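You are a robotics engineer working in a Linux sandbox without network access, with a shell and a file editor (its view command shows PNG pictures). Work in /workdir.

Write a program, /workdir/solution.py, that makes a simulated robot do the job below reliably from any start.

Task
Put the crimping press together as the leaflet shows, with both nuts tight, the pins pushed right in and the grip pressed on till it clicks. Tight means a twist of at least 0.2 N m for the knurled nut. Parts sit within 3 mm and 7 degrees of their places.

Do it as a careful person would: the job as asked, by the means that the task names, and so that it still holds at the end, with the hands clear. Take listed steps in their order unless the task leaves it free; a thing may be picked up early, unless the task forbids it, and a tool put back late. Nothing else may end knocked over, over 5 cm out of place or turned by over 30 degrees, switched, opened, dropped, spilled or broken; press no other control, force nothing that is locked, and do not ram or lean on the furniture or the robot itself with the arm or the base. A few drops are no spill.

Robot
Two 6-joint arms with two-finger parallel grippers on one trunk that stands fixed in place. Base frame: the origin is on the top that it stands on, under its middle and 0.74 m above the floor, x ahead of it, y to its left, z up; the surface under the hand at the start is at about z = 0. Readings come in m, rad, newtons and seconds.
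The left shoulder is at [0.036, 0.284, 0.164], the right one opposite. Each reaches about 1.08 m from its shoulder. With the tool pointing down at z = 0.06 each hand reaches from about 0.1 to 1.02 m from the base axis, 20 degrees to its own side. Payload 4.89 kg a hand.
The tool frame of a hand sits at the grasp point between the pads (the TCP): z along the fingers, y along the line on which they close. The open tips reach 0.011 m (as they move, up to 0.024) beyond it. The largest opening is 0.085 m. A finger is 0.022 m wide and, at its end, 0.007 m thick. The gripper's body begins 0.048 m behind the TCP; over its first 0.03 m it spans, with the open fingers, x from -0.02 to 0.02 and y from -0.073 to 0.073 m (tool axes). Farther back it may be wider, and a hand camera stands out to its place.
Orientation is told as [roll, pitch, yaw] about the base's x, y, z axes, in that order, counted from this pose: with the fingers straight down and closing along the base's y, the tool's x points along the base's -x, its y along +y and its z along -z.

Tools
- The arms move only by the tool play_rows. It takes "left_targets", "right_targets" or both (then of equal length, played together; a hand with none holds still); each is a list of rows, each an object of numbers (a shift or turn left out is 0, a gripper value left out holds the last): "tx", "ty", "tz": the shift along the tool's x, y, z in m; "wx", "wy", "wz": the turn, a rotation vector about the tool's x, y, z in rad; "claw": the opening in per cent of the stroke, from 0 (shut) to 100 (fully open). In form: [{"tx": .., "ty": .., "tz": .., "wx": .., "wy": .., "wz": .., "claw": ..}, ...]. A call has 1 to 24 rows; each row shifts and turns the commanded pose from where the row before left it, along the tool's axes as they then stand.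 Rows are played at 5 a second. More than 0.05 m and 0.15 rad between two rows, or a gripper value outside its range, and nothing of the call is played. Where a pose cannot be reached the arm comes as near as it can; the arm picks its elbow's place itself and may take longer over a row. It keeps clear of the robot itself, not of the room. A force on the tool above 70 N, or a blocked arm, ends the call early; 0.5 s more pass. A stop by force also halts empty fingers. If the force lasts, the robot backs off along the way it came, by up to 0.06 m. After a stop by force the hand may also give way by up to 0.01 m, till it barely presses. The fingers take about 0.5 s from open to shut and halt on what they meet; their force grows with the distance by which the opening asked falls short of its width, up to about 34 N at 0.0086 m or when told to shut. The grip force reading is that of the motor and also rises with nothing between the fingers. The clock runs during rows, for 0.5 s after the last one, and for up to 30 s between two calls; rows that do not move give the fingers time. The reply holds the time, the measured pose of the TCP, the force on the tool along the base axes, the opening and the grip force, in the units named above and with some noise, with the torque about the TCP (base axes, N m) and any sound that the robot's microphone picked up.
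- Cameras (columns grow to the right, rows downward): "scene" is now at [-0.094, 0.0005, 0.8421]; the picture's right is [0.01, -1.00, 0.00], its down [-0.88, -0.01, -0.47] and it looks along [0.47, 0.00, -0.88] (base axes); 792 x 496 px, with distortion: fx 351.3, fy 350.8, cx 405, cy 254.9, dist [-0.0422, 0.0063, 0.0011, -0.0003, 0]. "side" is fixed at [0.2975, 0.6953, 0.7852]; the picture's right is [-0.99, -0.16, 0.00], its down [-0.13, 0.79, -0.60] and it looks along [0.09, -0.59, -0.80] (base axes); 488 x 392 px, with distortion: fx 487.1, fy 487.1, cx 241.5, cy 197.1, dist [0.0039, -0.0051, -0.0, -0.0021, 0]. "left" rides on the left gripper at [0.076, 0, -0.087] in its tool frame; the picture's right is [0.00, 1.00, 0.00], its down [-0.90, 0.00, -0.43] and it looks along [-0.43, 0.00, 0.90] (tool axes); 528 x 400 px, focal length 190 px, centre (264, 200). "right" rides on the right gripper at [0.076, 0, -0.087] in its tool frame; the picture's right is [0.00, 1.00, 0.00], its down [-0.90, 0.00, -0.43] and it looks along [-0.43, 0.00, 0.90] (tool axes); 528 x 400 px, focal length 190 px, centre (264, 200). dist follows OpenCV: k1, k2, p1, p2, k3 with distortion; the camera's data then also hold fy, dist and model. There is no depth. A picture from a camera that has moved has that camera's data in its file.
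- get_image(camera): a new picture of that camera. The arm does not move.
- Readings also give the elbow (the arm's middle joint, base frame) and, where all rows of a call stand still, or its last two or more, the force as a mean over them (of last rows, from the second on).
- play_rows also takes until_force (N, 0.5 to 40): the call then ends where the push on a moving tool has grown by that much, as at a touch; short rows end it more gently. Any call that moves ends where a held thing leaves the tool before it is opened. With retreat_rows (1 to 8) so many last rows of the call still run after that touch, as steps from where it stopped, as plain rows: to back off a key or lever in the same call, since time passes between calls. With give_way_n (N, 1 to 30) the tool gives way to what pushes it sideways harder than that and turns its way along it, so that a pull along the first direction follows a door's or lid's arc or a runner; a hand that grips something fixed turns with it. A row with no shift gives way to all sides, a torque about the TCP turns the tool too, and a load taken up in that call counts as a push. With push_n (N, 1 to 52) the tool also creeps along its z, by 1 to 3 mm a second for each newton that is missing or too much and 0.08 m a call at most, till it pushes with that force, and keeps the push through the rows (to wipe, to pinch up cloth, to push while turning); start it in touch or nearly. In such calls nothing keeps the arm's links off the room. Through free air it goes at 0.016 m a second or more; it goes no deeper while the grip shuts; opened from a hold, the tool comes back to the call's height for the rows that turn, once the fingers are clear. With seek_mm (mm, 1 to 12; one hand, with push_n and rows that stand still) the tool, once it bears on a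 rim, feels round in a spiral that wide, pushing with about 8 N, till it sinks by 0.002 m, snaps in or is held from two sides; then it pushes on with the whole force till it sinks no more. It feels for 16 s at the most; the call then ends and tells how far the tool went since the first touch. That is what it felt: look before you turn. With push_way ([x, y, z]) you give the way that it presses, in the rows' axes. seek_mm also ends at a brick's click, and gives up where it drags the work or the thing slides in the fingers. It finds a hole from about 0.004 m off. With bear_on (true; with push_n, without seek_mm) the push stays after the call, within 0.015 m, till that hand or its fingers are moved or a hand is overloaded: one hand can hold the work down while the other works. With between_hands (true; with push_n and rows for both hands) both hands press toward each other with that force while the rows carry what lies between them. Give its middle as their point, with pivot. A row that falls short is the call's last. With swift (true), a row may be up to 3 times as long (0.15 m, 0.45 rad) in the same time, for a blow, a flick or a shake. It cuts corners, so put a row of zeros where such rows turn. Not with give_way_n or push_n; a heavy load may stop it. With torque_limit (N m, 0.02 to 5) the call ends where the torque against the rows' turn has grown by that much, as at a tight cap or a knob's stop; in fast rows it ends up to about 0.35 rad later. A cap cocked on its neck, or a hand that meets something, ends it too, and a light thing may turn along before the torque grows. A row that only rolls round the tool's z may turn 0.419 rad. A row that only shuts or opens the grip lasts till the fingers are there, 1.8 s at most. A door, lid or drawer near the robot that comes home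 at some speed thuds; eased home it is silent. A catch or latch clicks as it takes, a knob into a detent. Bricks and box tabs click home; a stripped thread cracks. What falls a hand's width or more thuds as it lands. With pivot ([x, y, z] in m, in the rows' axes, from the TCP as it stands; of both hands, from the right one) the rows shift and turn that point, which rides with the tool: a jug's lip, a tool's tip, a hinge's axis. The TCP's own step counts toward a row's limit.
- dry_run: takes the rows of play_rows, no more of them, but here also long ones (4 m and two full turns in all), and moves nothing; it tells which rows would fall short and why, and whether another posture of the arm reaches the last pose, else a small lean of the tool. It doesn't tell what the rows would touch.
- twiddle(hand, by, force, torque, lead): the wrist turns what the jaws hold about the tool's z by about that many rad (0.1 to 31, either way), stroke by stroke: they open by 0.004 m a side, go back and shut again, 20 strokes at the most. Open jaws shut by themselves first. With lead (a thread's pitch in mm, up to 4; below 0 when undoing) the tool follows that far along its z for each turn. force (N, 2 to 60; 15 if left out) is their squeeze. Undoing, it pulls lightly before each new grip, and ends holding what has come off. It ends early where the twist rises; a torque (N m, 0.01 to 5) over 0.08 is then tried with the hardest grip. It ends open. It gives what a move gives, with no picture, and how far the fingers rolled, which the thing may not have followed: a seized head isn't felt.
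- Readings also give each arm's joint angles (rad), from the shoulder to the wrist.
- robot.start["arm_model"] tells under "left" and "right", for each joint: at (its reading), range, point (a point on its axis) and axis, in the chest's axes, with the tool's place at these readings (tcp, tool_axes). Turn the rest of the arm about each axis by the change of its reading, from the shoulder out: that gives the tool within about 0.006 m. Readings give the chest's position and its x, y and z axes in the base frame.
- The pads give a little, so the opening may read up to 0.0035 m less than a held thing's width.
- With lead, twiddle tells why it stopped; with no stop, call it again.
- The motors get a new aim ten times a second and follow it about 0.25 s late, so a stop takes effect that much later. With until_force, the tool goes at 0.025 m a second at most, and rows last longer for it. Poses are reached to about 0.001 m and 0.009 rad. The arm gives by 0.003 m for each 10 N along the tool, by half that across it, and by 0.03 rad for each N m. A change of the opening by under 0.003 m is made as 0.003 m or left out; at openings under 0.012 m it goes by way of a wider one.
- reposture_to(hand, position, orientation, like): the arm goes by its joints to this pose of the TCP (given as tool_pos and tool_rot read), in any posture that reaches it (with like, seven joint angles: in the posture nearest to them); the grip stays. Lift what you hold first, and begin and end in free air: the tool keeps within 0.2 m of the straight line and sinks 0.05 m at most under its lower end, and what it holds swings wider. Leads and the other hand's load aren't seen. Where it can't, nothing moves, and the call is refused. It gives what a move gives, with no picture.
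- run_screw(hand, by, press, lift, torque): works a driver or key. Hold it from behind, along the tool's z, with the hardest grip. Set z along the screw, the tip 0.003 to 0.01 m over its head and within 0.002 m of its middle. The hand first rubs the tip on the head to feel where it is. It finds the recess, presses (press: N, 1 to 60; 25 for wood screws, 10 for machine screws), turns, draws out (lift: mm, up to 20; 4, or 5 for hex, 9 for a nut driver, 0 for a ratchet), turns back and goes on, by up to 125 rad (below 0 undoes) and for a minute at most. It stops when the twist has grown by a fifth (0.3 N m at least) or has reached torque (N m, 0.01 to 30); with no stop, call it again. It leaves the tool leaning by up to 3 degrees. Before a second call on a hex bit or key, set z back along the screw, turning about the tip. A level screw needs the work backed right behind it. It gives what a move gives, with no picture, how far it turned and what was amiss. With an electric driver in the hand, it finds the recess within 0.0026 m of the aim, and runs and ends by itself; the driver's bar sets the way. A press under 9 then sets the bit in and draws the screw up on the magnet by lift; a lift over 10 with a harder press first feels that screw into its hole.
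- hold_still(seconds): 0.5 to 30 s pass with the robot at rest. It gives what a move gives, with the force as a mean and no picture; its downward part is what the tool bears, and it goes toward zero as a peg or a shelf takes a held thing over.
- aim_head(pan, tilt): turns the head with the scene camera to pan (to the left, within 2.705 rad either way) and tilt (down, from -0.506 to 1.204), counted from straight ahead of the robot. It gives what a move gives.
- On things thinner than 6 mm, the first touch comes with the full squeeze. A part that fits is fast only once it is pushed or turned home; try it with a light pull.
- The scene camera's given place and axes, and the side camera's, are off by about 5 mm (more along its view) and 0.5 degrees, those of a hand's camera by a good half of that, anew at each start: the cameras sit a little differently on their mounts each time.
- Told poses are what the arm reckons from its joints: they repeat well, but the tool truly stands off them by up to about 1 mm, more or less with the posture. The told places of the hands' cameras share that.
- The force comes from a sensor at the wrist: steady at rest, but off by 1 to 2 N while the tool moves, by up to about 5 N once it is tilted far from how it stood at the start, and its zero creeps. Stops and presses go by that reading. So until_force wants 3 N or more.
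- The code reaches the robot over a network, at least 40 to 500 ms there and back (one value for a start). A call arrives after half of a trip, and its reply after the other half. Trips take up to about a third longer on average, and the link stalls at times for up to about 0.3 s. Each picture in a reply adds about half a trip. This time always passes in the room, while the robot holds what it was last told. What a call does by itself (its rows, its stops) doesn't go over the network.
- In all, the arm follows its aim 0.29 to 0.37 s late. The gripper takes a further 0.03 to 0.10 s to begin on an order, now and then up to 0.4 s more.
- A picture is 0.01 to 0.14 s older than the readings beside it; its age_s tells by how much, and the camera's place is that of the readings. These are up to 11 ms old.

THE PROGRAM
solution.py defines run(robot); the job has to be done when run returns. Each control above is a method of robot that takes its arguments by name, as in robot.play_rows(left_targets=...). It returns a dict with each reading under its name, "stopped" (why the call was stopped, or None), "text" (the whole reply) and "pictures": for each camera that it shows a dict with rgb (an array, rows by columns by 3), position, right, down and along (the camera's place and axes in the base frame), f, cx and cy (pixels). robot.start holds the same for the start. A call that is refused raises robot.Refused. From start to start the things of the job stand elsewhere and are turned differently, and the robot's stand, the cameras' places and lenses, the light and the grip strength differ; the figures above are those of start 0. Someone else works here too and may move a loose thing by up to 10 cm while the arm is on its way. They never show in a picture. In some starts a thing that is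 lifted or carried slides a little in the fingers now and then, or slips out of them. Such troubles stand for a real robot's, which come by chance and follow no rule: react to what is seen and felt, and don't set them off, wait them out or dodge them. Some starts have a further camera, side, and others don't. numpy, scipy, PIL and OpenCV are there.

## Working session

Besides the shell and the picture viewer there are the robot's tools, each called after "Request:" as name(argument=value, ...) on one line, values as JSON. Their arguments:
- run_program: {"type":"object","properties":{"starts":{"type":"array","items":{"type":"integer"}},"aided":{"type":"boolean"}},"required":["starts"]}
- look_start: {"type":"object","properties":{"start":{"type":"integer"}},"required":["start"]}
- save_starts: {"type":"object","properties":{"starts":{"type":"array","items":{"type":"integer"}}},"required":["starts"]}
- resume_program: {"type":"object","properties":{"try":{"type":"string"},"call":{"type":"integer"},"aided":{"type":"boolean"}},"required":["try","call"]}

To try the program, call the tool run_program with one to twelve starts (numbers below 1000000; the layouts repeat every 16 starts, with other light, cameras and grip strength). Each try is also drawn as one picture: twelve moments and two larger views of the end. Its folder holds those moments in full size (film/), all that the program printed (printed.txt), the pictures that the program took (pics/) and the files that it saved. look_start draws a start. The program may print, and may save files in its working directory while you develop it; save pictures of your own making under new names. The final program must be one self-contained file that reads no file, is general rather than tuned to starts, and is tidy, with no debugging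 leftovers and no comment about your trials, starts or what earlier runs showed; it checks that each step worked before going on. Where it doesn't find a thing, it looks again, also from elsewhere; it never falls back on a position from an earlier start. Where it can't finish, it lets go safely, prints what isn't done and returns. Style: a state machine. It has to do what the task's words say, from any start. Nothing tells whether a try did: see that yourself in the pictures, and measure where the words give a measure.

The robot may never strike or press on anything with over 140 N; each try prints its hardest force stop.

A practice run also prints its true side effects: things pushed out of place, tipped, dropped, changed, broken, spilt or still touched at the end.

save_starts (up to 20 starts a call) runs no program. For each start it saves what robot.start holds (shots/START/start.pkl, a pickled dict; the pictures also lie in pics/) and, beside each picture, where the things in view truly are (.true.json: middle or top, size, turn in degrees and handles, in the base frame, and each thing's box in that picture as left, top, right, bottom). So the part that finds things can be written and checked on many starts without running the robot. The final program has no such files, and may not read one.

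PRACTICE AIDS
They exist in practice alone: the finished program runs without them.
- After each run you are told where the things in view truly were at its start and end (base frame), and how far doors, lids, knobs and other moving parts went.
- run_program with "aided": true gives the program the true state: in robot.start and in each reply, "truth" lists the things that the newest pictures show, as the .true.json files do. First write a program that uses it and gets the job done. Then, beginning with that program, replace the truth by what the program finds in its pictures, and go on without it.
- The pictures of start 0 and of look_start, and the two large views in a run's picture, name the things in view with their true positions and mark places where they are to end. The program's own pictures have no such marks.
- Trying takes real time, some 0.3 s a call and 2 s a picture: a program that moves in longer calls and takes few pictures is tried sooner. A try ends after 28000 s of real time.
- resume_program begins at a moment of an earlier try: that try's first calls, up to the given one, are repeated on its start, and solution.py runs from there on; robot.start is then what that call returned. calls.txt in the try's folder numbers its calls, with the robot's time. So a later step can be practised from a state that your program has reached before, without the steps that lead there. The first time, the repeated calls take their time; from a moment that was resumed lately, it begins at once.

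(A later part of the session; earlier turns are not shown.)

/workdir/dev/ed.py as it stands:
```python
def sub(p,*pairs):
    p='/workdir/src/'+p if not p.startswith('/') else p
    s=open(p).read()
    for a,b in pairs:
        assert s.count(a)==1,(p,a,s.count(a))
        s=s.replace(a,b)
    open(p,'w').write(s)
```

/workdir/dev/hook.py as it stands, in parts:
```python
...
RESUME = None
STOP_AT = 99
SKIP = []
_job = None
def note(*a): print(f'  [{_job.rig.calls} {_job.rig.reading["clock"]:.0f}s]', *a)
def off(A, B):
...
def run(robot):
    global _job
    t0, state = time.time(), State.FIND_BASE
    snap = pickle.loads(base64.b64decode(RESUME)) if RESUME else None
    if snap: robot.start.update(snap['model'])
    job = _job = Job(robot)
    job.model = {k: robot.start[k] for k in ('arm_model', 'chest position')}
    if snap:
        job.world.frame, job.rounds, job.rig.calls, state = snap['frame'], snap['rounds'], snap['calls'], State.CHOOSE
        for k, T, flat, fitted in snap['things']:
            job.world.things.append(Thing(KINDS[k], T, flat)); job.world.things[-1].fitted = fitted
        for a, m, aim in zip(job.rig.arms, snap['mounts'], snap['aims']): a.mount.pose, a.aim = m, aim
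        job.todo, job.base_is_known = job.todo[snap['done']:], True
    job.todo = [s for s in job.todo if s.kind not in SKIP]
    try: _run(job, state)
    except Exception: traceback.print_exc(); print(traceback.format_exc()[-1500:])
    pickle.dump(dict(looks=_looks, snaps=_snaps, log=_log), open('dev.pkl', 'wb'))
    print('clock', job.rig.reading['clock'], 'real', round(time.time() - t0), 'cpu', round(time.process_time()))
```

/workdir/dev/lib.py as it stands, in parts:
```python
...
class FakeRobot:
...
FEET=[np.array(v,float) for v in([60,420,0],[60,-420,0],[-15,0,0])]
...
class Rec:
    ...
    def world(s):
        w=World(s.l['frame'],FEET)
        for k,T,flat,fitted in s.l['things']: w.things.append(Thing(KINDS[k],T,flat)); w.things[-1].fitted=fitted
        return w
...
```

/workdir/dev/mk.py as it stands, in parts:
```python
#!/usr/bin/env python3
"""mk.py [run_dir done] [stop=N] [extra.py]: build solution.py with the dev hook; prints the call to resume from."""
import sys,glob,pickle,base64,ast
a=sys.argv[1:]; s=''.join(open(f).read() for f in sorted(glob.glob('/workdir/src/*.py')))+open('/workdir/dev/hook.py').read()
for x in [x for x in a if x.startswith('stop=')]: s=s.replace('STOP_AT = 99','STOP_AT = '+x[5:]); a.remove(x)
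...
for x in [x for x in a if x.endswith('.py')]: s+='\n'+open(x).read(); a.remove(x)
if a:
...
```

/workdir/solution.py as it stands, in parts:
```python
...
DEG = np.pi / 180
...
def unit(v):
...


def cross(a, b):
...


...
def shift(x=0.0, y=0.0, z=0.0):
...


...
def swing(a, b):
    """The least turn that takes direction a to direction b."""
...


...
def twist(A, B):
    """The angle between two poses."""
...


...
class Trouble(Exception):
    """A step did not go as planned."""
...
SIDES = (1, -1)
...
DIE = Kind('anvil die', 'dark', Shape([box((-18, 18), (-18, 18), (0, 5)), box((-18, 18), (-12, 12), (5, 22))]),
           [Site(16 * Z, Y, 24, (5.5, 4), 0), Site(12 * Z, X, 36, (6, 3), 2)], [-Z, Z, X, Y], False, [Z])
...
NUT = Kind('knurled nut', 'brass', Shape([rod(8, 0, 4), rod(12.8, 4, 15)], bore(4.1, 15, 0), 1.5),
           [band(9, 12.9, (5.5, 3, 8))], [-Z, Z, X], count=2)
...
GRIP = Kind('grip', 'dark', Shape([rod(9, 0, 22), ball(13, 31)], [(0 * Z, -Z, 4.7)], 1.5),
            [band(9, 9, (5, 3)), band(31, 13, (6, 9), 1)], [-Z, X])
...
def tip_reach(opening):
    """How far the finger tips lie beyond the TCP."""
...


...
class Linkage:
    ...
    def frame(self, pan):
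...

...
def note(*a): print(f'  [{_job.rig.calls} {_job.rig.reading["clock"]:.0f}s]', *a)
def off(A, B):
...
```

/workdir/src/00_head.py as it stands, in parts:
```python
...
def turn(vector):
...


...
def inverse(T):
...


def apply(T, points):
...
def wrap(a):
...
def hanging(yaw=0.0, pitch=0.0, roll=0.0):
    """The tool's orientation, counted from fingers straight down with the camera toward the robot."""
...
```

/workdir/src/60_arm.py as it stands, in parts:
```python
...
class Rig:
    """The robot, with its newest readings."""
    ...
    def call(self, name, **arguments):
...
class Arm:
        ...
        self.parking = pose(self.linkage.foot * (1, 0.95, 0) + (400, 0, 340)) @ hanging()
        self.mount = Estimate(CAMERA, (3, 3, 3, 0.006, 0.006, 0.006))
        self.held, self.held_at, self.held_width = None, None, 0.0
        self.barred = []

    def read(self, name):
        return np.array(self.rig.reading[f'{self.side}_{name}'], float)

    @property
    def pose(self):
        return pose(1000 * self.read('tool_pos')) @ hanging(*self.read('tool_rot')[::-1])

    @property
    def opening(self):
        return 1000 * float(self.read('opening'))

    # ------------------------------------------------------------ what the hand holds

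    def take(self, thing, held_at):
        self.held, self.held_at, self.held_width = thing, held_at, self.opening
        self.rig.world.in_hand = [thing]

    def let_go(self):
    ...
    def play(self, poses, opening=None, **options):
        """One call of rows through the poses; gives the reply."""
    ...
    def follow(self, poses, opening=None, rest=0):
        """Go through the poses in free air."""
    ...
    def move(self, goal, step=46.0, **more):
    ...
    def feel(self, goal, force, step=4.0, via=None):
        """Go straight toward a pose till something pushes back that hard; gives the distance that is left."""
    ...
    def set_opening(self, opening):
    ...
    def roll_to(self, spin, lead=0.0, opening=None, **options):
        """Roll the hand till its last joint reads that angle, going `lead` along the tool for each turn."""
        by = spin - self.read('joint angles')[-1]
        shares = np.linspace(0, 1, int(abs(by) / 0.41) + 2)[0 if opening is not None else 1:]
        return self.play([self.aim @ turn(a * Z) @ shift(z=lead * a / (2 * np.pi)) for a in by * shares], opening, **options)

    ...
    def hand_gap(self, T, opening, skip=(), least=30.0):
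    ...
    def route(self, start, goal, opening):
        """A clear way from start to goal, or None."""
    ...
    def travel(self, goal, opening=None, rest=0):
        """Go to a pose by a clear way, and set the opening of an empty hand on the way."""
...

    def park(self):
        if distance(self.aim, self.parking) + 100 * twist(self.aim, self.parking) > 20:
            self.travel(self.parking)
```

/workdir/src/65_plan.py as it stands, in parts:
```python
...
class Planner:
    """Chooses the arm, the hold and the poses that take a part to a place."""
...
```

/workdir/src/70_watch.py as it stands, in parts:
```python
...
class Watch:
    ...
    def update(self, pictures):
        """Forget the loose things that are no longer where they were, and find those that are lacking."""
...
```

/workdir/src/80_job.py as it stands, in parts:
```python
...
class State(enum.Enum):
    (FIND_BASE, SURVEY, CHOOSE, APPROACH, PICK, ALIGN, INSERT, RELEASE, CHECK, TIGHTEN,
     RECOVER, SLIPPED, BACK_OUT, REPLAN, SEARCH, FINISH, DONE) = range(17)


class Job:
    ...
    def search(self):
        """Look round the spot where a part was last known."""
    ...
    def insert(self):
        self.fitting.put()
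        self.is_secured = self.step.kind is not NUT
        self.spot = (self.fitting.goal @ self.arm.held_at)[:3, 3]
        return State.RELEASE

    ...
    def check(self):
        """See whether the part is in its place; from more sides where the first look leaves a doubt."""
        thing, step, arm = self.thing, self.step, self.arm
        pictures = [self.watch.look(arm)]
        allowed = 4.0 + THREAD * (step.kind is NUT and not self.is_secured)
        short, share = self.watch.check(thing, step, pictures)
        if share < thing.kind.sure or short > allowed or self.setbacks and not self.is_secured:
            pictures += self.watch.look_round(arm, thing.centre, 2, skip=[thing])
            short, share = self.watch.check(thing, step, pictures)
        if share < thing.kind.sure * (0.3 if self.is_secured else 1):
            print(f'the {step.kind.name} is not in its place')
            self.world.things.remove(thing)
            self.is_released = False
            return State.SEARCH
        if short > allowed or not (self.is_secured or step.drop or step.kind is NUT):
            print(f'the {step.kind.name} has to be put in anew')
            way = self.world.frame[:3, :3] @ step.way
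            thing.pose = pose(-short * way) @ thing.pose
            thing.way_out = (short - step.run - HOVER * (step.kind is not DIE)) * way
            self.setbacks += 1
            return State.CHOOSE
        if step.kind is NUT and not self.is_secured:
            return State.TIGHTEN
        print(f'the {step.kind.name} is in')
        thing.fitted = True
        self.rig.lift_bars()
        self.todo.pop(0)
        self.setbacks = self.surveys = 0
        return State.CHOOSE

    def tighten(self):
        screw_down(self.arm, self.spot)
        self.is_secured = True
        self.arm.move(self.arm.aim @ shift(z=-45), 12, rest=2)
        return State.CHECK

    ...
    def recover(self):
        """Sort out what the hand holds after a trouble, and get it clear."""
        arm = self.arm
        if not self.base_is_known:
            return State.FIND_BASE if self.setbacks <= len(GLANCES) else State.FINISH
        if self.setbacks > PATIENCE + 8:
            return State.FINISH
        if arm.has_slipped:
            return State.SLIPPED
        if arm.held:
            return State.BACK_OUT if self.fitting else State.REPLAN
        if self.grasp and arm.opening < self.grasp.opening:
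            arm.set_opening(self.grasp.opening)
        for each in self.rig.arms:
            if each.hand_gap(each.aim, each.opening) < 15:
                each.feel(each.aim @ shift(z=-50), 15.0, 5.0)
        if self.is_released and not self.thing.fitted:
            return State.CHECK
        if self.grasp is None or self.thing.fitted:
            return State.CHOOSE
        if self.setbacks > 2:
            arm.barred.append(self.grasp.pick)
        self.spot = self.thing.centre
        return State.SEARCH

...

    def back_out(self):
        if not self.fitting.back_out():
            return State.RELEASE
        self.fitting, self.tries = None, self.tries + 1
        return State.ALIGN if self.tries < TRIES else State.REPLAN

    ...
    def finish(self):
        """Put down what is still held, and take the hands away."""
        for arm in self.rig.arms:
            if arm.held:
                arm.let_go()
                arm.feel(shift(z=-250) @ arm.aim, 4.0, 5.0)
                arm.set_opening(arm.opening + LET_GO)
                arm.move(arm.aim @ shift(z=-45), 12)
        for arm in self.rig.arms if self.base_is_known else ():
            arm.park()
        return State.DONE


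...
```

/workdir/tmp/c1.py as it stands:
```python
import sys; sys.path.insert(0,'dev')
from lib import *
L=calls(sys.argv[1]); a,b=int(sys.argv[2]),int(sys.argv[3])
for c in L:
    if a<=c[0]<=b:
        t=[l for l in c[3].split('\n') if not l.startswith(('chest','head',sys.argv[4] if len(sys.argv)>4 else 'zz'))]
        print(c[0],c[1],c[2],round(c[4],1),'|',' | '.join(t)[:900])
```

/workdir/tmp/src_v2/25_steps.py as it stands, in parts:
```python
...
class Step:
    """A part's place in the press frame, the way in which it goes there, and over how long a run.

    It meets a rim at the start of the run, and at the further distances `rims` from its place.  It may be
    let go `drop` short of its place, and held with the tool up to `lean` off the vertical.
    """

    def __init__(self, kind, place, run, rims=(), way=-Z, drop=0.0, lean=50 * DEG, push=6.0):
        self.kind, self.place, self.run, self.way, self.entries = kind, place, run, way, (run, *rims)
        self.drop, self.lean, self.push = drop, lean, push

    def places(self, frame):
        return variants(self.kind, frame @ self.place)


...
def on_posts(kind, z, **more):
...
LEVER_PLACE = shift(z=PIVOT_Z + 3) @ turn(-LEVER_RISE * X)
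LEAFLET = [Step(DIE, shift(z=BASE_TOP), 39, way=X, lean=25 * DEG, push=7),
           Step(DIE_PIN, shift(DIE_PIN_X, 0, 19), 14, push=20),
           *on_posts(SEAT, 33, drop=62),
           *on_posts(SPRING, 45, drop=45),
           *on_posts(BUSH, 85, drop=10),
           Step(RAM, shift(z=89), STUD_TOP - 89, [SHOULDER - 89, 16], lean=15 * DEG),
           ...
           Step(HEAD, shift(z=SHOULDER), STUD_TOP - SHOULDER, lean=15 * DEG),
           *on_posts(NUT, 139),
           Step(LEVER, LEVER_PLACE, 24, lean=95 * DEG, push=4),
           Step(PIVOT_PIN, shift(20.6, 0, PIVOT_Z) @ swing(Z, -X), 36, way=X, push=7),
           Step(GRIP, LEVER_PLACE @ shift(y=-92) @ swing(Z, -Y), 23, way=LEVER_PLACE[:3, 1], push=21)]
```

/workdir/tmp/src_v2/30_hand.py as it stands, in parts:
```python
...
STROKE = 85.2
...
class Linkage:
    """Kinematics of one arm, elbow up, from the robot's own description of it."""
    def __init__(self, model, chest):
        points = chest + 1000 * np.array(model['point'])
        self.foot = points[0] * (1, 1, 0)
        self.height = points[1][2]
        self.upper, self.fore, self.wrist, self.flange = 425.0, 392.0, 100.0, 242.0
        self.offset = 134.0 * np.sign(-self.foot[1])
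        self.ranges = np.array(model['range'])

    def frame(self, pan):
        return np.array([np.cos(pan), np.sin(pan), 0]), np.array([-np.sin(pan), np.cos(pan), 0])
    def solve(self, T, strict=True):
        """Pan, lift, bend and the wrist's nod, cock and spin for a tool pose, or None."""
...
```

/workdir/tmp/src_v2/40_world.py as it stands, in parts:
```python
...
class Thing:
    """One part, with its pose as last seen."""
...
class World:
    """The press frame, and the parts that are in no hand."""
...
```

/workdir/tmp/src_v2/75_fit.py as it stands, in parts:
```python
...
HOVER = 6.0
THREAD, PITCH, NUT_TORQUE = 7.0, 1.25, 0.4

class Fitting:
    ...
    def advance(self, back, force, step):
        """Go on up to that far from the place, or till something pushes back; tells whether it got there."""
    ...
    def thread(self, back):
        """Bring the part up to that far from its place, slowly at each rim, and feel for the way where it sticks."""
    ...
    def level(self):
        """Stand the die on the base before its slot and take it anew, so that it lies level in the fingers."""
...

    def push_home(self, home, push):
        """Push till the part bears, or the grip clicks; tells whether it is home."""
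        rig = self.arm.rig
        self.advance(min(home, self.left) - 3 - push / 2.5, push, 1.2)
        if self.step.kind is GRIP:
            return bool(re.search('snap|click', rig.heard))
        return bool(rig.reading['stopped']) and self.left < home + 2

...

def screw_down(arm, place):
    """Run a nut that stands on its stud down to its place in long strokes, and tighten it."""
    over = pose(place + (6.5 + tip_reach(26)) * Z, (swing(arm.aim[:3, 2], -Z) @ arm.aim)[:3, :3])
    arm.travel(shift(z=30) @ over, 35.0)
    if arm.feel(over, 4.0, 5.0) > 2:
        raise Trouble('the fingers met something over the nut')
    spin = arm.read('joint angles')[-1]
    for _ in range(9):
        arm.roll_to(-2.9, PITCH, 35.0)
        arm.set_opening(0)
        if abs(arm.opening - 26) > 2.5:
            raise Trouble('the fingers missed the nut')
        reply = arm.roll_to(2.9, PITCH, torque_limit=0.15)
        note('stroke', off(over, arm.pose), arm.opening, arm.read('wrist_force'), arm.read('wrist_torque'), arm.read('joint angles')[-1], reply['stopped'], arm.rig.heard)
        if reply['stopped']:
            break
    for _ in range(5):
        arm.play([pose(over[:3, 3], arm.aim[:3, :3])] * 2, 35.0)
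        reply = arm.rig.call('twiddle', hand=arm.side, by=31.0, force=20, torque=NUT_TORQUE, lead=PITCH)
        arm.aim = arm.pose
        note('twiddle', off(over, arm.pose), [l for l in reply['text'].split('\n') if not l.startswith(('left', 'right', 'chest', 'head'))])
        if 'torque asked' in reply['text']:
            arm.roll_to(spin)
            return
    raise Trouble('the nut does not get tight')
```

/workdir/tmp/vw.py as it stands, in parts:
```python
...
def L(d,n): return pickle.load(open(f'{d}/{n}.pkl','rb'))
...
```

```bash
cd /workdir; python3 - <<'E'
exec(open('dev/ed.py').read())
sub('25_steps.py',
("""    let go `drop` short of its place, and held with the tool up to `lean` off the vertical.
""","""    let go `drop` short of its place, and held with the tool up to `lean` off the vertical.  One with `slack`
    bears that far short of its place, and is screwed or clicked home afterwards.
"""),
("lean=50 * DEG, push=6.0):","lean=50 * DEG, push=6.0, slack=0.0):"),
("self.drop, self.lean, self.push = drop, lean, push","self.drop, self.lean, self.push, self.slack = drop, lean, push, slack"),
("*on_posts(NUT, 139),","*on_posts(NUT, 139, slack=7),"),
("way=LEVER_PLACE[:3, 1], push=21)]","way=LEVER_PLACE[:3, 1], slack=1.5)]"))
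sub('60_arm.py',("        by = spin - self.read('joint angles')[-1]\n","        by = self.read('joint angles')[-1] - spin\n"))
s=open('src/75_fit.py').read()
i=s.index("    def push_home"); j=s.index("    def back_out")
s=s[:i]+'''    def push_home(self, push):
        """Push till the part bears; tells whether it is home."""
        arm = self.arm
        self.advance(min(self.step.slack, self.left) - 3 - push / 2.5, push, 1.2)
        bears = arm.rig.reading['stopped'] or -arm.read('wrist_force') @ self.way > 4
        if not arm.rig.reading['stopped']:
            arm.move(arm.pose)
        return bears and self.left < self.step.slack + 2

    def put(self):
        """Bring the part home, or as near as the hand may go."""
        step = self.step
        if isinstance(step, Rest):
            self.advance(-25, 3.0, 2.0)
            return
        if step.kind is DIE:
            self.level()
        self.thread(self.short or step.slack + 4)
        if not self.short and not any(self.push_home(more * step.push) for more in (1.0, 1.4)):
            raise Trouble(f'the {self.name} stopped {self.left - step.slack:.1f} mm short of its place')

'''+s[j:]
i=s.index("def screw_down")
s=s[:i]+'''def screw_down(arm, place):
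    """Run a nut that stands on its stud down to its place in long strokes, and tighten it."""
    over = pose(place + (6.5 + tip_reach(26)) * Z, (swing(arm.aim[:3, 2], -Z) @ arm.aim)[:3, :3])
    arm.travel(shift(z=30) @ over, 35.0)
    if arm.feel(over, 4.0, 5.0) > 2:
        raise Trouble('the fingers met something over the nut')
    spin = arm.read('joint angles')[-1]
    for _ in range(10):
        arm.roll_to(2.9, PITCH, 35.0)
        arm.set_opening(0)
        if abs(arm.opening - 26) > 2.5:
            raise Trouble('the fingers missed the nut')
        reply = arm.roll_to(-2.9, PITCH, torque_limit=0.15)
        note('stroke', off(over, arm.pose), arm.opening, arm.read('wrist_force'), arm.read('wrist_torque'), arm.read('joint angles')[-1], reply['stopped'], arm.rig.heard)
        if reply['stopped']:
            break
    for _ in range(5):
        arm.play([pose(over[:3, 3], arm.aim[:3, :3])] * 2, 35.0)
        reply = arm.rig.call('twiddle', hand=arm.side, by=31.0, force=20, torque=NUT_TORQUE, lead=PITCH)
        arm.aim = arm.pose
        note('twiddle', off(over, arm.pose), [l for l in reply['text'].split('\\n') if not l.startswith(('left', 'right', 'chest', 'head'))])
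        if 'torque asked' in reply['text']:
            arm.roll_to(spin)
            return
    raise Trouble('the nut does not get tight')


def press_on(arm, place, way):
    """Push the grip along its rod with the side of the shut fingers, till it clicks."""
    down, end = unit(way * way[2] - Z), place - GRIP.shape.corners[:, 2].max() * way
    arm.set_opening(0)
    touches = [pose(end - 11 * way + (8 - tip_reach(0)) * down, np.column_stack([s * way, cross(down, s * way), down]))
               for s in SIDES]
    for touch in sorted(touches, key=lambda T: twist(T, arm.aim)):
        start = pose(-14 * way) @ touch
        poses = arm.route(arm.aim, start, 0)
        if poses:
            arm.follow(poses)
            for force in (22.0, 28.0):
                arm.feel(pose(11 * way) @ touch, force, 1.2)
                note('press', off(touch, arm.pose), arm.read('wrist_force'), arm.rig.reading['stopped'], arm.rig.heard)
                arm.move(start)
                if re.search('snap|click', arm.rig.heard):
                    return
    raise Trouble('the grip does not click')
'''
s=s.replace("THREAD, PITCH, NUT_TORQUE = 7.0, 1.25, 0.4","PITCH, NUT_TORQUE = 1.25, 0.4")
open('src/75_fit.py','w').write(s)
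sub('80_job.py',
("CHECK, TIGHTEN,","CHECK, SECURE,"),
("""        self.fitting.put()
        self.is_secured = self.step.kind is not NUT
""","""        self.rig.heard = ''
        self.fitting.put()
        self.is_secured = not self.step.slack
"""),
("allowed = 4.0 + THREAD * (step.kind is NUT and not self.is_secured)","allowed = 4.0 + step.slack * (not self.is_secured)"),
("not (self.is_secured or step.drop or step.kind is NUT):","not (self.is_secured or step.drop or step.slack):"),
("""        if step.kind is NUT and not self.is_secured:
            return State.TIGHTEN
""","""        if step.slack and not self.is_secured:
            return State.SECURE
"""),
("""    def tighten(self):
        screw_down(self.arm, self.spot)
""","""    def secure(self):
        if self.step.kind is NUT:
            screw_down(self.arm, self.spot)
        else:
            press_on(self.arm, self.spot, self.world.frame[:3, :3] @ self.step.way)
"""))
E
python3 dev/mk.py 007_start5 12; python3 -m pyflakes solution.py 2>/dev/null | head
```

```text
/workdir/runs/007_start5 call 245
2196 lines
```

```bash
cd /workdir; python3 - <<'E'
exec(open('dev/ed.py').read())
sub('/workdir/dev/hook.py',("if RESUME else None","if RESUME and robot.start['clock'] > 5 else None"),("    job.todo = [s for s in job.todo if s.kind not in SKIP]","    if not snap: job.todo = [s for s in job.todo if s.kind not in SKIP]"))
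E
python3 dev/mk.py 007_start5 12 skip=NUT
```

```text
/workdir/runs/007_start5 call 245
2196 lines
```

Request:
resume_program(try="007_start5", call=245, aided=true)

```text
start 5: the program ran to its end; ended at 1078 s after 285 calls; force stops 0; side effects: hp nut0 is still touched; picture: runs/015_start5/film.png
truly, at the start (base frame, m): anvil die middle [0.275, 0.205, 0.02], turned -179.0 degrees; die pin middle [0.463, 0.215, 0.057], turned -90.0 degrees; spring seat middle [0.211, 0.008, 0.015], turned 168.0 degrees; return spring middle [0.235, 0.055, 0.029], turned 1.0 degrees; guide bush middle [0.491, 0.168, 0.019], turned 37.0 degrees; spring seat middle [0.423, 0.3, 0.015], turned 160.0 degrees; return spring middle [0.228, 0.135, 0.029], turned 123.0 degrees; guide bush middle [0.389, 0.18, 0.019], turned 42.0 degrees; ram plate middle [0.3, 0.403, 0.017], turned -49.0 degrees; crimping punch middle [0.199, 0.251, 0.025], turned 69.0 degrees; thrust cap middle [0.27, -0.272, 0.025], turned 25.0 degrees; press head middle [0.45, 0.035, 0.029], turned -90.0 degrees; cam lever middle [0.435, -0.196, 0.047], turned -90.0 degrees; pivot pin middle [0.35, -0.14, 0.025], turned -90.0 degrees; knurled nut middle [0.309, -0.097, 0.017], turned 107.0 degrees; knurled nut middle [0.245, -0.17, 0.017], turned 145.0 degrees
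truly, at the end (base frame, m): anvil die middle [0.32, 0.035, 0.044], turned -90.0 degrees; die pin middle [0.294, 0.035, 0.035], turned -77.0 degrees; spring seat middle [0.32, 0.111, 0.039], turned -174.0 degrees; return spring middle [0.319, -0.04, 0.065], turned 37.0 degrees; spring seat middle [0.32, -0.041, 0.039], turned 171.0 degrees; return spring middle [0.319, 0.11, 0.065], turned 145.0 degrees; ram plate middle [0.32, 0.036, 0.097], turned -90.0 degrees; thrust cap middle [0.32, 0.035, 0.124], turned 11.0 degrees; press head middle [0.32, 0.035, 0.145], turned -90.0 degrees; cam lever middle [0.435, -0.196, 0.047], turned -90.0 degrees; pivot pin middle [0.346, -0.14, 0.027], turned -90.0 degrees; knurled nut middle [0.32, 0.111, 0.151], turned -21.0 degrees; knurled nut middle [0.245, -0.17, 0.017], turned 145.0 degrees; lever grip middle [0.386, -0.231, 0.021], turned -6.0 degrees; press base middle [0.312, 0.035, 0.082], turned -90.0 degrees; press board middle [0.355, 0.035, 0.028], turned -90.0 degrees
]
  [467 943s] frame 0.29 [-0.19 -0.06  0.09] [0.28 0.12 0.58]
  [467 943s] frame 0.21 [-0.05 -0.15  0.19] [ 0.25 -1.39 -1.  ]
  [467 943s] check [272.45   0.54   2.2 ] [344.49   0.67   5.01]
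SECURE: the right arm fell short
  [475 958s] frame 0.28 [ 0.09 -0.61  0.21] [1.02 1.47 3.85]
  [475 958s] check [112.51   0.63   1.14] [119.78   0.66   4.11]
  [480 971s] frame 0.28 [ 0.09 -0.61  0.21] [1.02 1.47 3.85]
  [480 971s] frame 0.26 [ 0.43 -0.53  0.2 ] [0.17 0.92 2.05]
  [480 971s] frame 0.29 [-0.42 -0.07  0.59] [1.16 0.06 0.75]
  [480 971s] check [191.46   0.37   1.79] [316.11   0.6    4.61]
SECURE: the right arm fell short
  [486 982s] frame 0.31 [-0.52 -0.42  0.31] [-0.01 -0.02 -0.05]
  [486 982s] check [115.84   0.66   1.05] [119.55   0.67   3.83]
  [490 990s] frame 0.31 [-0.52 -0.42  0.31] [-0.01 -0.02 -0.05]
  [490 990s] frame 0.3 [-0.37 -0.4   0.22] [0.48 0.22 1.08]
  [490 990s] frame 0.31 [ 0.65 -0.08  0.02] [ 0.71  4.33 -4.89]
  [490 990s] check [267.87   0.53   2.07] [352.89   0.69   4.52]
SECURE: the right arm fell short
  [496 1002s] frame 0.3 [-0.69 -0.33  0.33] [0.23 0.25 0.73]
  [496 1002s] check [120.98   0.69   1.16] [125.29   0.7    3.99]
  [501 1015s] frame 0.3 [-0.69 -0.33  0.33] [0.23 0.25 0.73]
  [501 1015s] frame 0.29 [-0.01 -0.1   0.02] [0.61 0.27 1.35]
  [501 1015s] frame 0.2 [-0.18 -0.08  0.07] [-0.08  0.47  0.34]
  [501 1015s] check [293.85   0.58   2.76] [350.53   0.68   4.81]
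SECURE: the right arm fell short
  [509 1030s] frame 0.28 [ 0.06 -0.77  0.28] [1.   1.44 3.76]
  [509 1030s] check [118.39   0.66   1.03] [124.01   0.68   3.92]
  [514 1044s] frame 0.28 [ 0.06 -0.77  0.28] [1.   1.44 3.76]
  [514 1044s] frame 0.26 [ 0.05 -0.23  0.1 ] [0.08 0.38 0.84]
  [514 1044s] frame 0.3 [-0.25 -0.32  0.35] [1.31 0.03 0.86]
  [514 1044s] check [203.13   0.4    2.36] [308.95   0.6    4.4 ]
SECURE: the right arm fell short
  [520 1055s] frame 0.29 [-0.23 -0.55  0.26] [0.28 0.3  0.86]
  [520 1055s] check [116.03   0.66   0.91] [118.99   0.67   3.13]
  [525 1068s] frame 0.29 [-0.23 -0.55  0.26] [0.28 0.3  0.86]
  [525 1068s] frame 0.29 [-0.19 -0.28  0.12] [0.59 0.26 1.36]
  [525 1068s] frame 0.21 [-0.28 -0.14  0.12] [ 0.01 -0.01 -0.01]
  [525 1068s] check [291.46   0.57   2.47] [346.89   0.67   4.43]
SECURE: the right arm fell short
FINISH: no clear way for the right hand
FINISH: no clear way for the right hand
FINISH: no clear way for the right hand
not done: knurled nut, knurled nut, cam lever, pivot pin, grip
clock 1078.3 real 920 cpu 75
```

```bash
cd /workdir; head -32 runs/015_start5/printed.txt | cut -c1-260; grep -c stroke runs/015_start5/printed.txt; OMP_NUM_THREADS=1 python3 tmp/c1.py 015_start5 262 274 left | cut -c1-700
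```

```text
  [245 463s] == knurled nut  right cost 4.2 hold 0.0 lean 10->10 short 0.0 [309. -97.  17.]
  [248 471s] refit 1 84 0.53 [ 0.04 -0.28 -0.13] 0.0 True
  [251 477s] grip 26.0 25.8 <[0.2  0.08 0.23] [3 1 0]> [ 1.  -0.9  1.4] 35.5
  [254 485s] TRUE held [0.64 0.59 0.48] tilt 1 0.4
  [254 485s] frame 0.3 [ 0.25 -0.12  0.06] [-0.27 -0.18  0.79]
  [254 485s] in hand 116 141 0.51 0.61 drift 1.3 <[-0.4   0.01 -2.28] [ 0 96  0]>
  [256 489s] advance 20.0 left 20.19 <[-0.28 -0.58 -0.05] [ 5 -1  2]> [-0.6  0.   0.2] [ 0.   -0.11  0.04]
  [257 490s] advance 13.0 left 12.39 <[0.25 0.89 0.04] [ 2  0 -5]> [-0.7  0.7  0.6] [-0.1  -0.11  0.05]
  [258 493s] advance 1.6 left 8.39 <[0.74 0.03 0.13] [ 2 -1 -3]> [-0.3 -0.3  1.5] [-0.02 -0.08  0.02]
  [261 496s] frame 0.31 [ 0.16 -0.28 -0.  ] [-0.07 -0.06  0.38]
  [261 496s] check [95.7   0.57  0.7 ] [89.59  0.52  7.39]
  [266 505s] stroke <[ 0.25 -0.01 -0.75] [   -1     2 -1834]> 25.6 [ 0.4 -4.1  0.2] [ 0.06 -0.01  0.05] -1.475 None 
SECURE: the right arm fell short
  [270 512s] frame 0.28 [-0.28 -0.81  0.36] [-0.14 -0.16 -0.46]
  [270 512s] check [115.55   0.66   1.76] [125.44   0.7    6.01]
  [275 525s] frame 0.28 [-0.28 -0.81  0.36] [-0.14 -0.16 -0.46]
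  [275 525s] frame 0.31 [-0.4  -0.47  0.24] [0.29 0.13 0.63]
  [275 525s] frame 0.23 [-0.25 -0.34  0.4 ] [ 0.15 -0.83 -0.59]
  [275 525s] check [90.44  0.2  -1.1 ] [351.69   0.68   7.35]
SECURE: the right arm fell short
  [283 540s] frame 0.27 [-0.23 -0.69  0.32] [0.99 1.41 3.68]
  [283 540s] check [104.01   0.58   1.76] [123.21   0.67   7.03]
  [288 552s] frame 0.27 [-0.23 -0.69  0.32] [0.99 1.41 3.68]
  [288 552s] frame 0.25 [ 0.03 -0.2   0.09] [0.14 0.75 1.64]
  [288 552s] frame 0.29 [-0.33  0.08  0.46] [0.86 0.03 0.53]
  [288 552s] check [64.5   0.13  1.23] [324.06   0.62   6.88]
SECURE: the right arm fell short
  [294 564s] frame 0.28 [-0.28 -0.66  0.31] [-0.16 -0.19 -0.53]
  [294 564s] check [100.43   0.57   1.04] [127.34   0.71   6.01]
  [299 576s] frame 0.28 [-0.28 -0.66  0.31] [-0.16 -0.19 -0.53]
  [299 576s] frame 0.29 [-0.17 -0.57  0.17] [0.13 0.08 0.24]
  [299 576s] frame 0.2 [-0.02  0.01 -0.02] [ 0.04 -0.23 -0.16]
1
262 play_rows {} 497.9 | clock: 497.9 | right_tool_pos: [0.3201, 0.1112, 0.1994] | right_tool_rot: [0.007, 0.003, 0.529] | right_wrist_force: [-0.6, 0.3, 1.0] | right_wrist_torque: [-0.05, -0.08, 0.01] | right_opening: 0.036 | right_grasp_force: 0.0 | right_joint angles: [0.883, 0.257, 0.0, 1.663, 1.916, 1.564, 0.356] | right_elbow: [0.1232, -0.332, 0.5749] | right joints allow a turn about the tool's z of: [2.618, -3.316]
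263 play_rows {'until_force': 4.0} 500.1 | clock: 500.1 | right_tool_pos: [0.3202, 0.1116, 0.1691] | right_tool_rot: [0.007, 0.003, 0.529] | right_wrist_force: [-0.5, -0.8, 1.6] | right_wrist_torque: [0.1, -0.06, 0.02] | right_opening: 0.036 | right_grasp_force: 0.0 | right_joint angles: [0.885, 0.283, 0.0, 1.71, 1.993, 1.564, 0.356] | right_elbow: [0.1301, -0.324, 0.5721] | right joints allow a turn about the tool's z of: [2.618, -3.316]
264 play_rows {} 502.5 | clock: 502.5 | right_tool_pos: [0.3201, 0.1116, 0.1696] | right_tool_rot: [-0.002, -0.002, 3.07] | right_wrist_force: [-0.4, 0.0, 0.2] | right_wrist_torque: [-0.02, -0.04, 0.0] | right_opening: 0.036 | right_grasp_force: 0.0 | right_joint angles: [0.887, 0.283, 0.0, 1.71, 1.993, 1.569, -2.183] | right_elbow: [0.1289, -0.324, 0.572] | right joints allow a turn about the tool's z of: [5.236, -0.873]
265 play_rows {} 503.9 | clock: 503.9 | right_tool_pos: [0.3202, 0.1109, 0.1699] | right_tool_rot: [0.0, 0.0, 3.072] | right_wrist_force: [-0.4, -2.5, 1.0] | right_mean force: [-0.62, -2.13, 1.05] | right_wrist_torque: [-0.06, -0.04, 0.0] | right_opening: 0.0256 | right_grasp_force: 35.2 | right_joint angles: [0.887, 0.283, 0.0, 1.71, 1.991, 1.571, -2.185] | right_elbow: [0.1289, -0.324, 0.572] | right joints allow a turn about the tool's z of: [5.236, -0.873]
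266 play_rows {'torque_limit': 0.15} 505.1 | clock: 505.1 | right_tool_pos: [0.3201, 0.1108, 0.1697] | right_tool_rot: [0.002, 0.0, 2.361] | right_wrist_force: [0.4, -4.1, 0.2] | right_wrist_torque: [0.06, -0.01, 0.05] | right_opening: 0.0256 | right_grasp_force: 35.1 | right_joint angles: [0.887, 0.283, 0.0, 1.71, 1.991, 1.571, -1.475] | right_elbow: [0.1289, -0.324, 0.572] | right joints allow a turn about the tool's z of: [4.538, -1.571]
267 play_rows {} 507.7 | clock: 507.7 | right_tool_pos: [0.3195, 0.1124, 0.1695] | right_tool_rot: [0.002, -0.001, -2.335] | right_wrist_force: [0.1, -0.7, 1.5] | right_wrist_torque: [0.08, 0.03, 0.02] | right_opening: 0.0355 | right_grasp_force: 0.1 | right_joint angles: [0.89, 0.284, 0.0, 1.707, 1.99, 1.573, -3.06] | right_elbow: [0.13, -0.3229, 0.5718] | right hand out of reach, approached as far as the arm can: row 6 (row 6: joint 6 at its end (1 is at the shoulder); short by 0.001 m and 0.401 rad) | right joints allow a turn about the tool's z of: [6.109, 0.0]
268 play_rows {} 508.9 | clock: 508.9 | right_tool_pos: [0.3196, 0.1124, 0.1695] | right_tool_rot: [0.002, -0.001, -2.335] | right_wrist_force: [0.1, -0.9, 1.3] | right_mean force: [0.09, -0.69, 1.3] | right_wrist_torque: [0.11, 0.02, 0.01] | right_opening: 0.0355 | right_grasp_force: 0.1 | right_joint angles: [0.89, 0.284, 0.0, 1.707, 1.99, 1.573, -3.058] | right_elbow: [0.13, -0.3229, 0.5718] | right joints allow a turn about the tool's z of: [6.109, 0.0]
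269 play_rows {'until_force': 15.0} 511.8 | clock: 511.8 | right_tool_pos: [0.3195, 0.112, 0.2203] | right_tool_rot: [0.002, 0.0, -2.335] | right_wrist_force: [-1.3, -0.4, -0.2] | right_wrist_torque: [0.04, -0.17, 0.01] | right_opening: 0.0355 | right_grasp_force: 0.0 | right_joint angles: [0.89, 0.243, 0.0, 1.625, 1.866, 1.573, -3.058] | right_elbow: [0.1189, -0.3361, 0.577] | right joints allow a turn about the tool's z of: [6.109, 0.0]
270 get_image {'camera': 'right'} 511.8 | taken
271 play_rows {} 514.7 | clock: 514.7 | right_tool_pos: [0.305, 0.1059, 0.2105] | right_tool_rot: [-0.003, -0.084, -2.789] | right_wrist_force: [-0.3, -0.5, 0.7] | right_mean force: [0.04, -0.55, 0.85] | right_wrist_torque: [0.07, -0.05, 0.01] | right_opening: 0.0352 | right_grasp_force: 0.0 | right_joint angles: [0.881, 0.25, 0.0, 1.625, 1.803, 1.525, -2.613] | right_elbow: [0.121, -0.334, 0.5759] | right joints allow a turn about the tool's z of: [5.585, -0.349]
272 get_image {'camera': 'right'} 514.7 | taken
273 play_rows {} 521.1 | clock: 521.1 | right_tool_pos: [0.3127, 0.1213, 0.2103] | right_tool_rot: [-0.401, 0.113, 0.274] | right_wrist_force: [-0.4, -1.6, -0.1] | right_wrist_torque: [0.16, -0.08, 0.04] | right_opening: 0.0355 | right_grasp_force: 0.2 | right_joint angles: [1.0, 0.476, 0.0, 1.288, 1.41, 1.796, 0.744] | right_elbow: [0.1598, -0.252, 0.5419] | right joints allow a turn about the tool's z of: [2.269, -3.665]
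274 play_rows {} 524.9 | clock: 524.9 | right_tool_pos: [0.3167, 0.1297, 0.2102] | right_tool_rot: [-0.005, -0.616, -1.396] | right_wrist_force: [0.3, -2.0, 0.0] | right_mean force: [0.3, -1.86, 0.06] | right_wrist_torque: [0.18, 0.0, 0.0] | right_opening: 0.0355 | right_grasp_force: 0.1 | right_joint angles: [1.058, 0.597, 0.0, 1.127, 1.222, 1.941, 2.552] | right_elbow: [0.1708, -0.209, 0.516] | right joints allow a turn about the tool's z of: [0.524, -5.585]
```

```bash
cd /workdir; python3 - <<'E'
exec(open('dev/ed.py').read())
sub('60_arm.py',("        by = self.read('joint angles')[-1] - spin\n","        by = self.spin - spin\n"),
('''"""Roll the hand till its last joint reads that angle,''','''"""Roll the hand till its last joint stands at that angle,'''),
("""    @property
    def opening(self):""","""    @property
    def spin(self):
        \"\"\"The angle of the last joint, counted against the clock as seen from behind the hand.\"\"\"
        return float(self.read('joint angles')[-1]) * self.linkage.spin_sign

    @property
    def opening(self):"""))
sub('30_hand.py',("        self.ranges = np.array(model['range'])\n","        self.ranges = np.array(model['range'])\n        self.spin_sign = -np.sign(np.array(model['tool_axes'])[2] @ model['axis'][-1])\n"))
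sub('75_fit.py',("    spin = arm.read('joint angles')[-1]\n","    spin = arm.spin\n"),("self.left < self.step.slack + 2","self.left < self.step.slack + 2.5"))
sub('25_steps.py',("slack=7)","slack=7.5)"))
sub('80_job.py',("""        for each in self.rig.arms:
            if each.hand_gap(each.aim, each.opening) < 15:
                each.feel(each.aim @ shift(z=-50), 15.0, 5.0)
""","""        for each in self.rig.arms:
            each.come_clear()
"""),
("""                arm.move(arm.aim @ shift(z=-45), 12)
        for arm in self.rig.arms if self.base_is_known else ():
            arm.park()
""","""                arm.move(arm.aim @ shift(z=-45), 12)
        for arm in self.rig.arms if self.base_is_known else ():
            arm.come_clear()
            arm.park()
"""))
sub('60_arm.py',("""    def park(self):""","""    def come_clear(self):
        \"\"\"Draw an empty hand back from what it is near, and its last joint from the end of its range.\"\"\"
        if self.hand_gap(self.aim, self.opening) < 15:
            self.feel(self.aim @ shift(z=-50), 15.0, 5.0)
        if abs(self.spin) > 2.95:
            self.roll_to(2.8 * np.sign(self.spin))

    def park(self):"""))
sub('/workdir/dev/hook.py',("SKIP = []\n","SKIP = []\nPATIENCE = 7\n"))
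E
OMP_NUM_THREADS=1 python3 - <<'E'
exec(open('/workdir/dev/lib.py').read())
for s in (8,3,5):
    rig=Rig(FakeRobot(s))
    for a in rig.arms:
        T=a.pose; print(a.side,a.spin,a.linkage.solve(T)[5],a.linkage.solve(T@turn(0.1*Z))[5],a.linkage.spin_sign, rig.reading['arm_model'][a.side]['axis'][-1], rig.reading['arm_model'][a.side]['tool_axes'][2])
E
```

```text
left 0.269 0.26817811221157145 0.16817811221157145 1.0 [-0.0006, 0.0005, 1.0] [0.0006, -0.0005, -1.0]
right 0.054 0.05434919448653751 -0.045650805513462483 -1.0 [0.0012, -0.001, -1.0] [0.0012, -0.001, -1.0]
left 0.161 0.16115278951329093 0.061152789513290944 1.0 [0.0023, -0.0018, 1.0] [-0.0023, 0.0018, -1.0]
right 0.072 0.07255030452516197 -0.027449695474838044 -1.0 [0.0007, -0.0003, -1.0] [0.0007, -0.0003, -1.0]
left -0.12 -0.1201622144901233 -0.22016221449012327 1.0 [-0.001, -0.0001, 1.0] [0.001, 0.0001, -1.0]
right -0.375 -0.3742715287696073 -0.47427152876960726 -1.0 [0.0007, 0.0012, -1.0] [0.0007, 0.0012, -1.0]
```

```bash
cd /workdir; cat >> dev/lib.py <<'E'
class KinRobot(FakeRobot):
    """Follows rows exactly; no contacts.  hook(name,kw) may give a dict of overrides."""
    def __init__(s,i,width=0):
        super().__init__(i); s.r=dict(s.start); s.width=width; s.n=0; s.hook=lambda n,k:{}; s.time=0
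        s.T={k:pose(1000*np.array(s.r[k+'_tool_pos']))@hanging(*s.r[k+'_tool_rot'][::-1]) for k in('left','right')}
        s.L={k:Linkage(s.r['arm_model'][k],1000*np.array(s.r['chest position'])) for k in s.T}
    def put(s,k,T):
        s.T[k]=T; q=s.L[k].solve(T,False); j=list(s.r[k+'_joint angles']); last=j[-1]*s.L[k].spin_sign
        j[-1]=(last+wrap(q[5]-last))*s.L[k].spin_sign; assert abs(j[-1])<3.06,'joint 6'
        s.r.update({k+'_tool_pos':T[:3,3]/1000,k+'_tool_rot':Rotation.from_matrix((T@inverse(hanging()))[:3,:3]).as_euler('xyz'),k+'_joint angles':j})
    def play_rows(s,**kw):
        s.r=dict(s.r,text='',stopped=None); s.n+=1
        for k in s.T:
            rows=kw.get(k+'_targets',[]); assert len(rows)<=24; s.time+=len(rows)*0.2+0.5*bool(rows)
            for w in rows:
                d=np.array([w[a] for a in('tx','ty','tz')])*1000; v=np.array([w[a] for a in('wx','wy','wz')])
                assert np.linalg.norm(d)<=50 and (np.linalg.norm(v)<=0.15 or np.linalg.norm(v[:2])<1e-4 and abs(v[2])<0.419),w
                s.put(k,s.T[k]@pose(d)@turn(v))
                if 'claw' in w: s.r[k+'_opening']=max(w['claw']*STROKE/100,s.width)/1000
        s.r.update(s.hook('play_rows',kw)); return s.r
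    def twiddle(s,**kw): return dict(s.r,text='torque asked')
E
cat > tmp/k1.py <<'E'
exec(open('dev/lib.py').read())
for s,side in ((5,0),(5,1),(4,1),(10,1),(10,0)):
    G=pickle.load(open(f'tmp/cal{s}.pkl','rb'))[0]; R=KinRobot(s,26); rig=Rig(R); w=rig.world=World(G,FEET); P=Planner(rig)
    for st in LEAFLET: w.things.append(Thing(st.kind,G@st.place)); w.things[-1].fitted=True
    for a in rig.arms: a.park()
    a=rig.arms[side]; n=R.n
    try: screw_down(a,(G@LEAFLET[12+side].place)[:3,3]); print('nut ok',R.n-n,R.time); a.move(a.aim@shift(z=-45),12,rest=2)
    except Trouble as t: print(t)
    a.come_clear(); a.park(); R.width=0; rig.heard='snap'
    try: press_on(a,(G@LEAFLET[16].place)[:3,3],G[:3,:3]@LEAFLET[16].way); print('grip ok',apply(inverse(G),a.pose[:3,3]),a.pose[:3,0],a.pose[:3,2],a.hand_gap(a.pose,0))
    except Trouble as t: print(t)
E
OMP_NUM_THREADS=1 python3 tmp/k1.py 2>&1 | grep -v stroke | cut -c1-200
```

```text
    twiddle <[-0.    0.    0.01] [    0     0 -2850]> ['torque asked']
nut ok 35 90.50000000000003
    press <[-10.99   0.    -0.  ] [0 0 0]> [0. 0. 0.] None snap
grip ok [   0.01 -145.85  225.25] [-0.   -0.94  0.34] [-0.   -0.34 -0.94] 14.044302424864597
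    twiddle <[0. 0. 0.] [   0    0 2226]> ['torque asked']
nut ok 35 91.30000000000004
    press <[-10.99   0.     0.  ] [0 0 0]> [0. 0. 0.] None snap
grip ok [   0.01 -145.85  225.24] [-0.   -0.94  0.34] [-0.   -0.34 -0.94] 14.04308810503202
    twiddle <[ 0.  0. -0.] [   0    0 2368]> ['torque asked']
nut ok 35 91.10000000000004
    press <[10.99  0.    0.  ] [0 0 0]> [0. 0. 0.] None snap
grip ok [  -0.   -145.85  225.24] [-0.    0.94 -0.34] [ 0.   -0.34 -0.94] 14.813091395568556
    twiddle <[0. 0. 0.] [   0    0 2575]> ['torque asked']
nut ok 35 90.70000000000003
    press <[10.99  0.    0.01] [0 0 0]> [0. 0. 0.] None snap
grip ok [   0.01 -145.85  225.23] [-0.    0.94 -0.34] [ 0.   -0.34 -0.94] 14.81084293840965
    twiddle <[ 0. -0. -0.] [    0     0 -2584]> ['torque asked']
nut ok 35 91.70000000000003
    press <[10.99 -0.    0.  ] [0 0 0]> [0. 0. 0.] None snap
grip ok [   0.01 -145.85  225.24] [-0.    0.94 -0.34] [ 0.   -0.34 -0.94] 14.810054647293327
```

```bash
cd /workdir; python3 dev/mk.py 007_start5 12 skip=NUT
```

```text
/workdir/runs/007_start5 call 245
2210 lines
```

Request:
resume_program(try="007_start5", call=245, aided=true)

```text
start 5: the program ran to its end; ended at 984 s after 155 calls; force stops 0; side effects: none; picture: runs/016_start5/film.png
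truly, at the start (base frame, m): anvil die middle [0.275, 0.205, 0.02], turned -179.0 degrees; die pin middle [0.463, 0.215, 0.057], turned -90.0 degrees; spring seat middle [0.211, 0.008, 0.015], turned 168.0 degrees; return spring middle [0.235, 0.055, 0.029], turned 1.0 degrees; guide bush middle [0.491, 0.168, 0.019], turned 37.0 degrees; spring seat middle [0.423, 0.3, 0.015], turned 160.0 degrees; return spring middle [0.228, 0.135, 0.029], turned 123.0 degrees; guide bush middle [0.389, 0.18, 0.019], turned 42.0 degrees; ram plate middle [0.3, 0.403, 0.017], turned -49.0 degrees; crimping punch middle [0.199, 0.251, 0.025], turned 69.0 degrees; thrust cap middle [0.27, -0.272, 0.025], turned 25.0 degrees; press head middle [0.45, 0.035, 0.029], turned -90.0 degrees; cam lever middle [0.435, -0.196, 0.047], turned -90.0 degrees; pivot pin middle [0.35, -0.14, 0.025], turned -90.0 degrees; knurled nut middle [0.309, -0.097, 0.017], turned 107.0 degrees; knurled nut middle [0.245, -0.17, 0.017], turned 145.0 degrees
truly, at the end (base frame, m): anvil die middle [0.32, 0.035, 0.044], turned -90.0 degrees; die pin middle [0.294, 0.035, 0.035], turned -77.0 degrees; spring seat middle [0.32, 0.111, 0.039], turned -174.0 degrees; return spring middle [0.319, -0.041, 0.065], turned 36.0 degrees; guide bush middle [0.32, -0.041, 0.094], turned 55.0 degrees; spring seat middle [0.32, -0.041, 0.039], turned 171.0 degrees; return spring middle [0.32, 0.11, 0.065], turned 145.0 degrees; guide bush middle [0.32, 0.111, 0.094], turned 61.0 degrees; ram plate middle [0.32, 0.035, 0.097], turned -90.0 degrees; press head middle [0.32, 0.035, 0.145], turned -90.0 degrees; cam lever middle [0.32, -0.011, 0.173], turned -94.0 degrees; pivot pin middle [0.314, 0.035, 0.152],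 turned -90.0 degrees; knurled nut middle [0.32, 0.111, 0.146], turned 154.0 degrees; knurled nut middle [0.32, -0.041, 0.146], turned 86.0 degrees; lever grip middle [0.32, -0.073, 0.195], turned 69.0 degrees
6  0.14] [-0.72 -0.02  1.1 ]
  [361 908s] in hand 112 118 0.52 0.56 drift 0.9 <[-1.25 -0.64 -1.64] [ -9 -23   8]>
  [363 914s] frame 0.34 [-0.12 -0.01  0.08] [-0.4  -2.25 -0.93]
  [363 914s] witness 126 132 0.39 0.41 <[-0.29 -0.63 -0.43] [-8  7  9]>
  [366 922s] advance 39 left 38.6 <[ 0.   -0.29 -0.  ] [-3  1  0]> [-0.6  0.3  1. ] [-0.06 -0.09  0.03]
  [367 924s] advance 32 left 32.39 <[ 0.03  0.7  -0.2 ] [ 6 -3  0]> [-1.   0.6  1.1] [-0.1  -0.16  0.03]
  [368 926s] advance 4.0 left 11.29 <[-0.04  0.48  0.21] [ 6 -3  1]> [-0.2 -0.6  0.2] [ 0.05 -0.02  0.01]
  [369 927s] advance 4.0 left 4.29 <[ 0.05  0.29 -0.29] [ 6 -1  4]> [-1.7 -2.   1. ] [-0.08 -0.14 -0.03]
  [370 929s] advance -5.8 left 0.09 <[-0.02  0.29  0.1 ] [ 6 -1  2]> [-2.1 -0.5  1.2] [-0.06 -0.14 -0.01]
  [373 933s] frame 0.28 [ 0.29 -0.46  0.13] [ 1.03 -0.02 -2.34]
  [373 933s] check [61.47  0.49  0.59] [61.47  0.49  0.59]
the pivot pin is in
  [373 933s] == grip  right cost 4.7 hold 0.6 lean 8->10 short 0.0 [ 387. -230.   21.]
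  [375 938s] refit 1 94 0.52 [-1.49 -1.51 -0.18] 1.6 True
  [378 944s] grip 18.0 18 <[-0.01 -0.35  0.37] [ 1 -1 -1]> [-0.3  0.4  1.3] 34.8
  [381 949s] frame 0.28 [-0.28  0.36  0.13] [ 0.01 -0.58  1.62]
  [381 949s] in hand 114 169 0.59 0.92 drift 1.8 <[-3.6   0.03 -4.1 ] [2 2 0]>
  [383 953s] advance 26 left 25.18 <[ 0.   -0.56  0.02] [-1 -5  2]> [-0.3 -0.7  1. ] [ 0.11 -0.06  0.03]
  [384 954s] advance 19 left 19.5 <[0.07 0.34 0.39] [-1 -5  2]> [-0.9 -0.4  0.4] [ 0.05 -0.14  0.04]
  [385 956s] advance 5.5 left 6.22 <[0.   0.52 0.02] [-1 -5  2]> [-1.  -0.8  0.9] [ 0.13 -0.13  0.04]
  [386 958s] advance -3.9 left 3.51 <[-0.02  0.22 -0.11] [1 4 4]> [-0.4 -1.8  1.5] [ 0.01 -0.09  0.03]
  [389 961s] frame 0.24 [-0.13  0.1   0.02] [-0.    0.25 -1.1 ]
  [389 961s] check [107.23   0.57   1.34] [112.94   0.59   3.91]
  [392 969s] press <[ 0.78 -0.31 -1.01] [-5  4  0]> [-0.2 -3.5  1.5] stopped in row 18 (right hand): the force on the tool changed by as much as was asked; the commanded pose now lies on the row's line, as far along as the tool got heard: snap
  [395 972s] frame 0.16 [-0.34  0.4   0.14] [ 0.01 -0.25  0.74]
  [395 972s] check [0. 0. 0.] [ 0.  0. -3.]
  [399 980s] frame 0.16 [-0.34  0.4   0.14] [ 0.01 -0.25  0.74]
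  [399 980s] frame 0.35 [0.14 0.27 0.13] [ 0.03  0.21 -0.48]
  [399 980s] frame 0.3 [-0.3  -0.46  0.05] [ 0.83 -0.69 -1.25]
  [399 980s] check [209.96   0.62   0.75] [202.33   0.59   1.08]
the grip is in
the press is assembled
clock 983.8 real 1646 cpu 30
```

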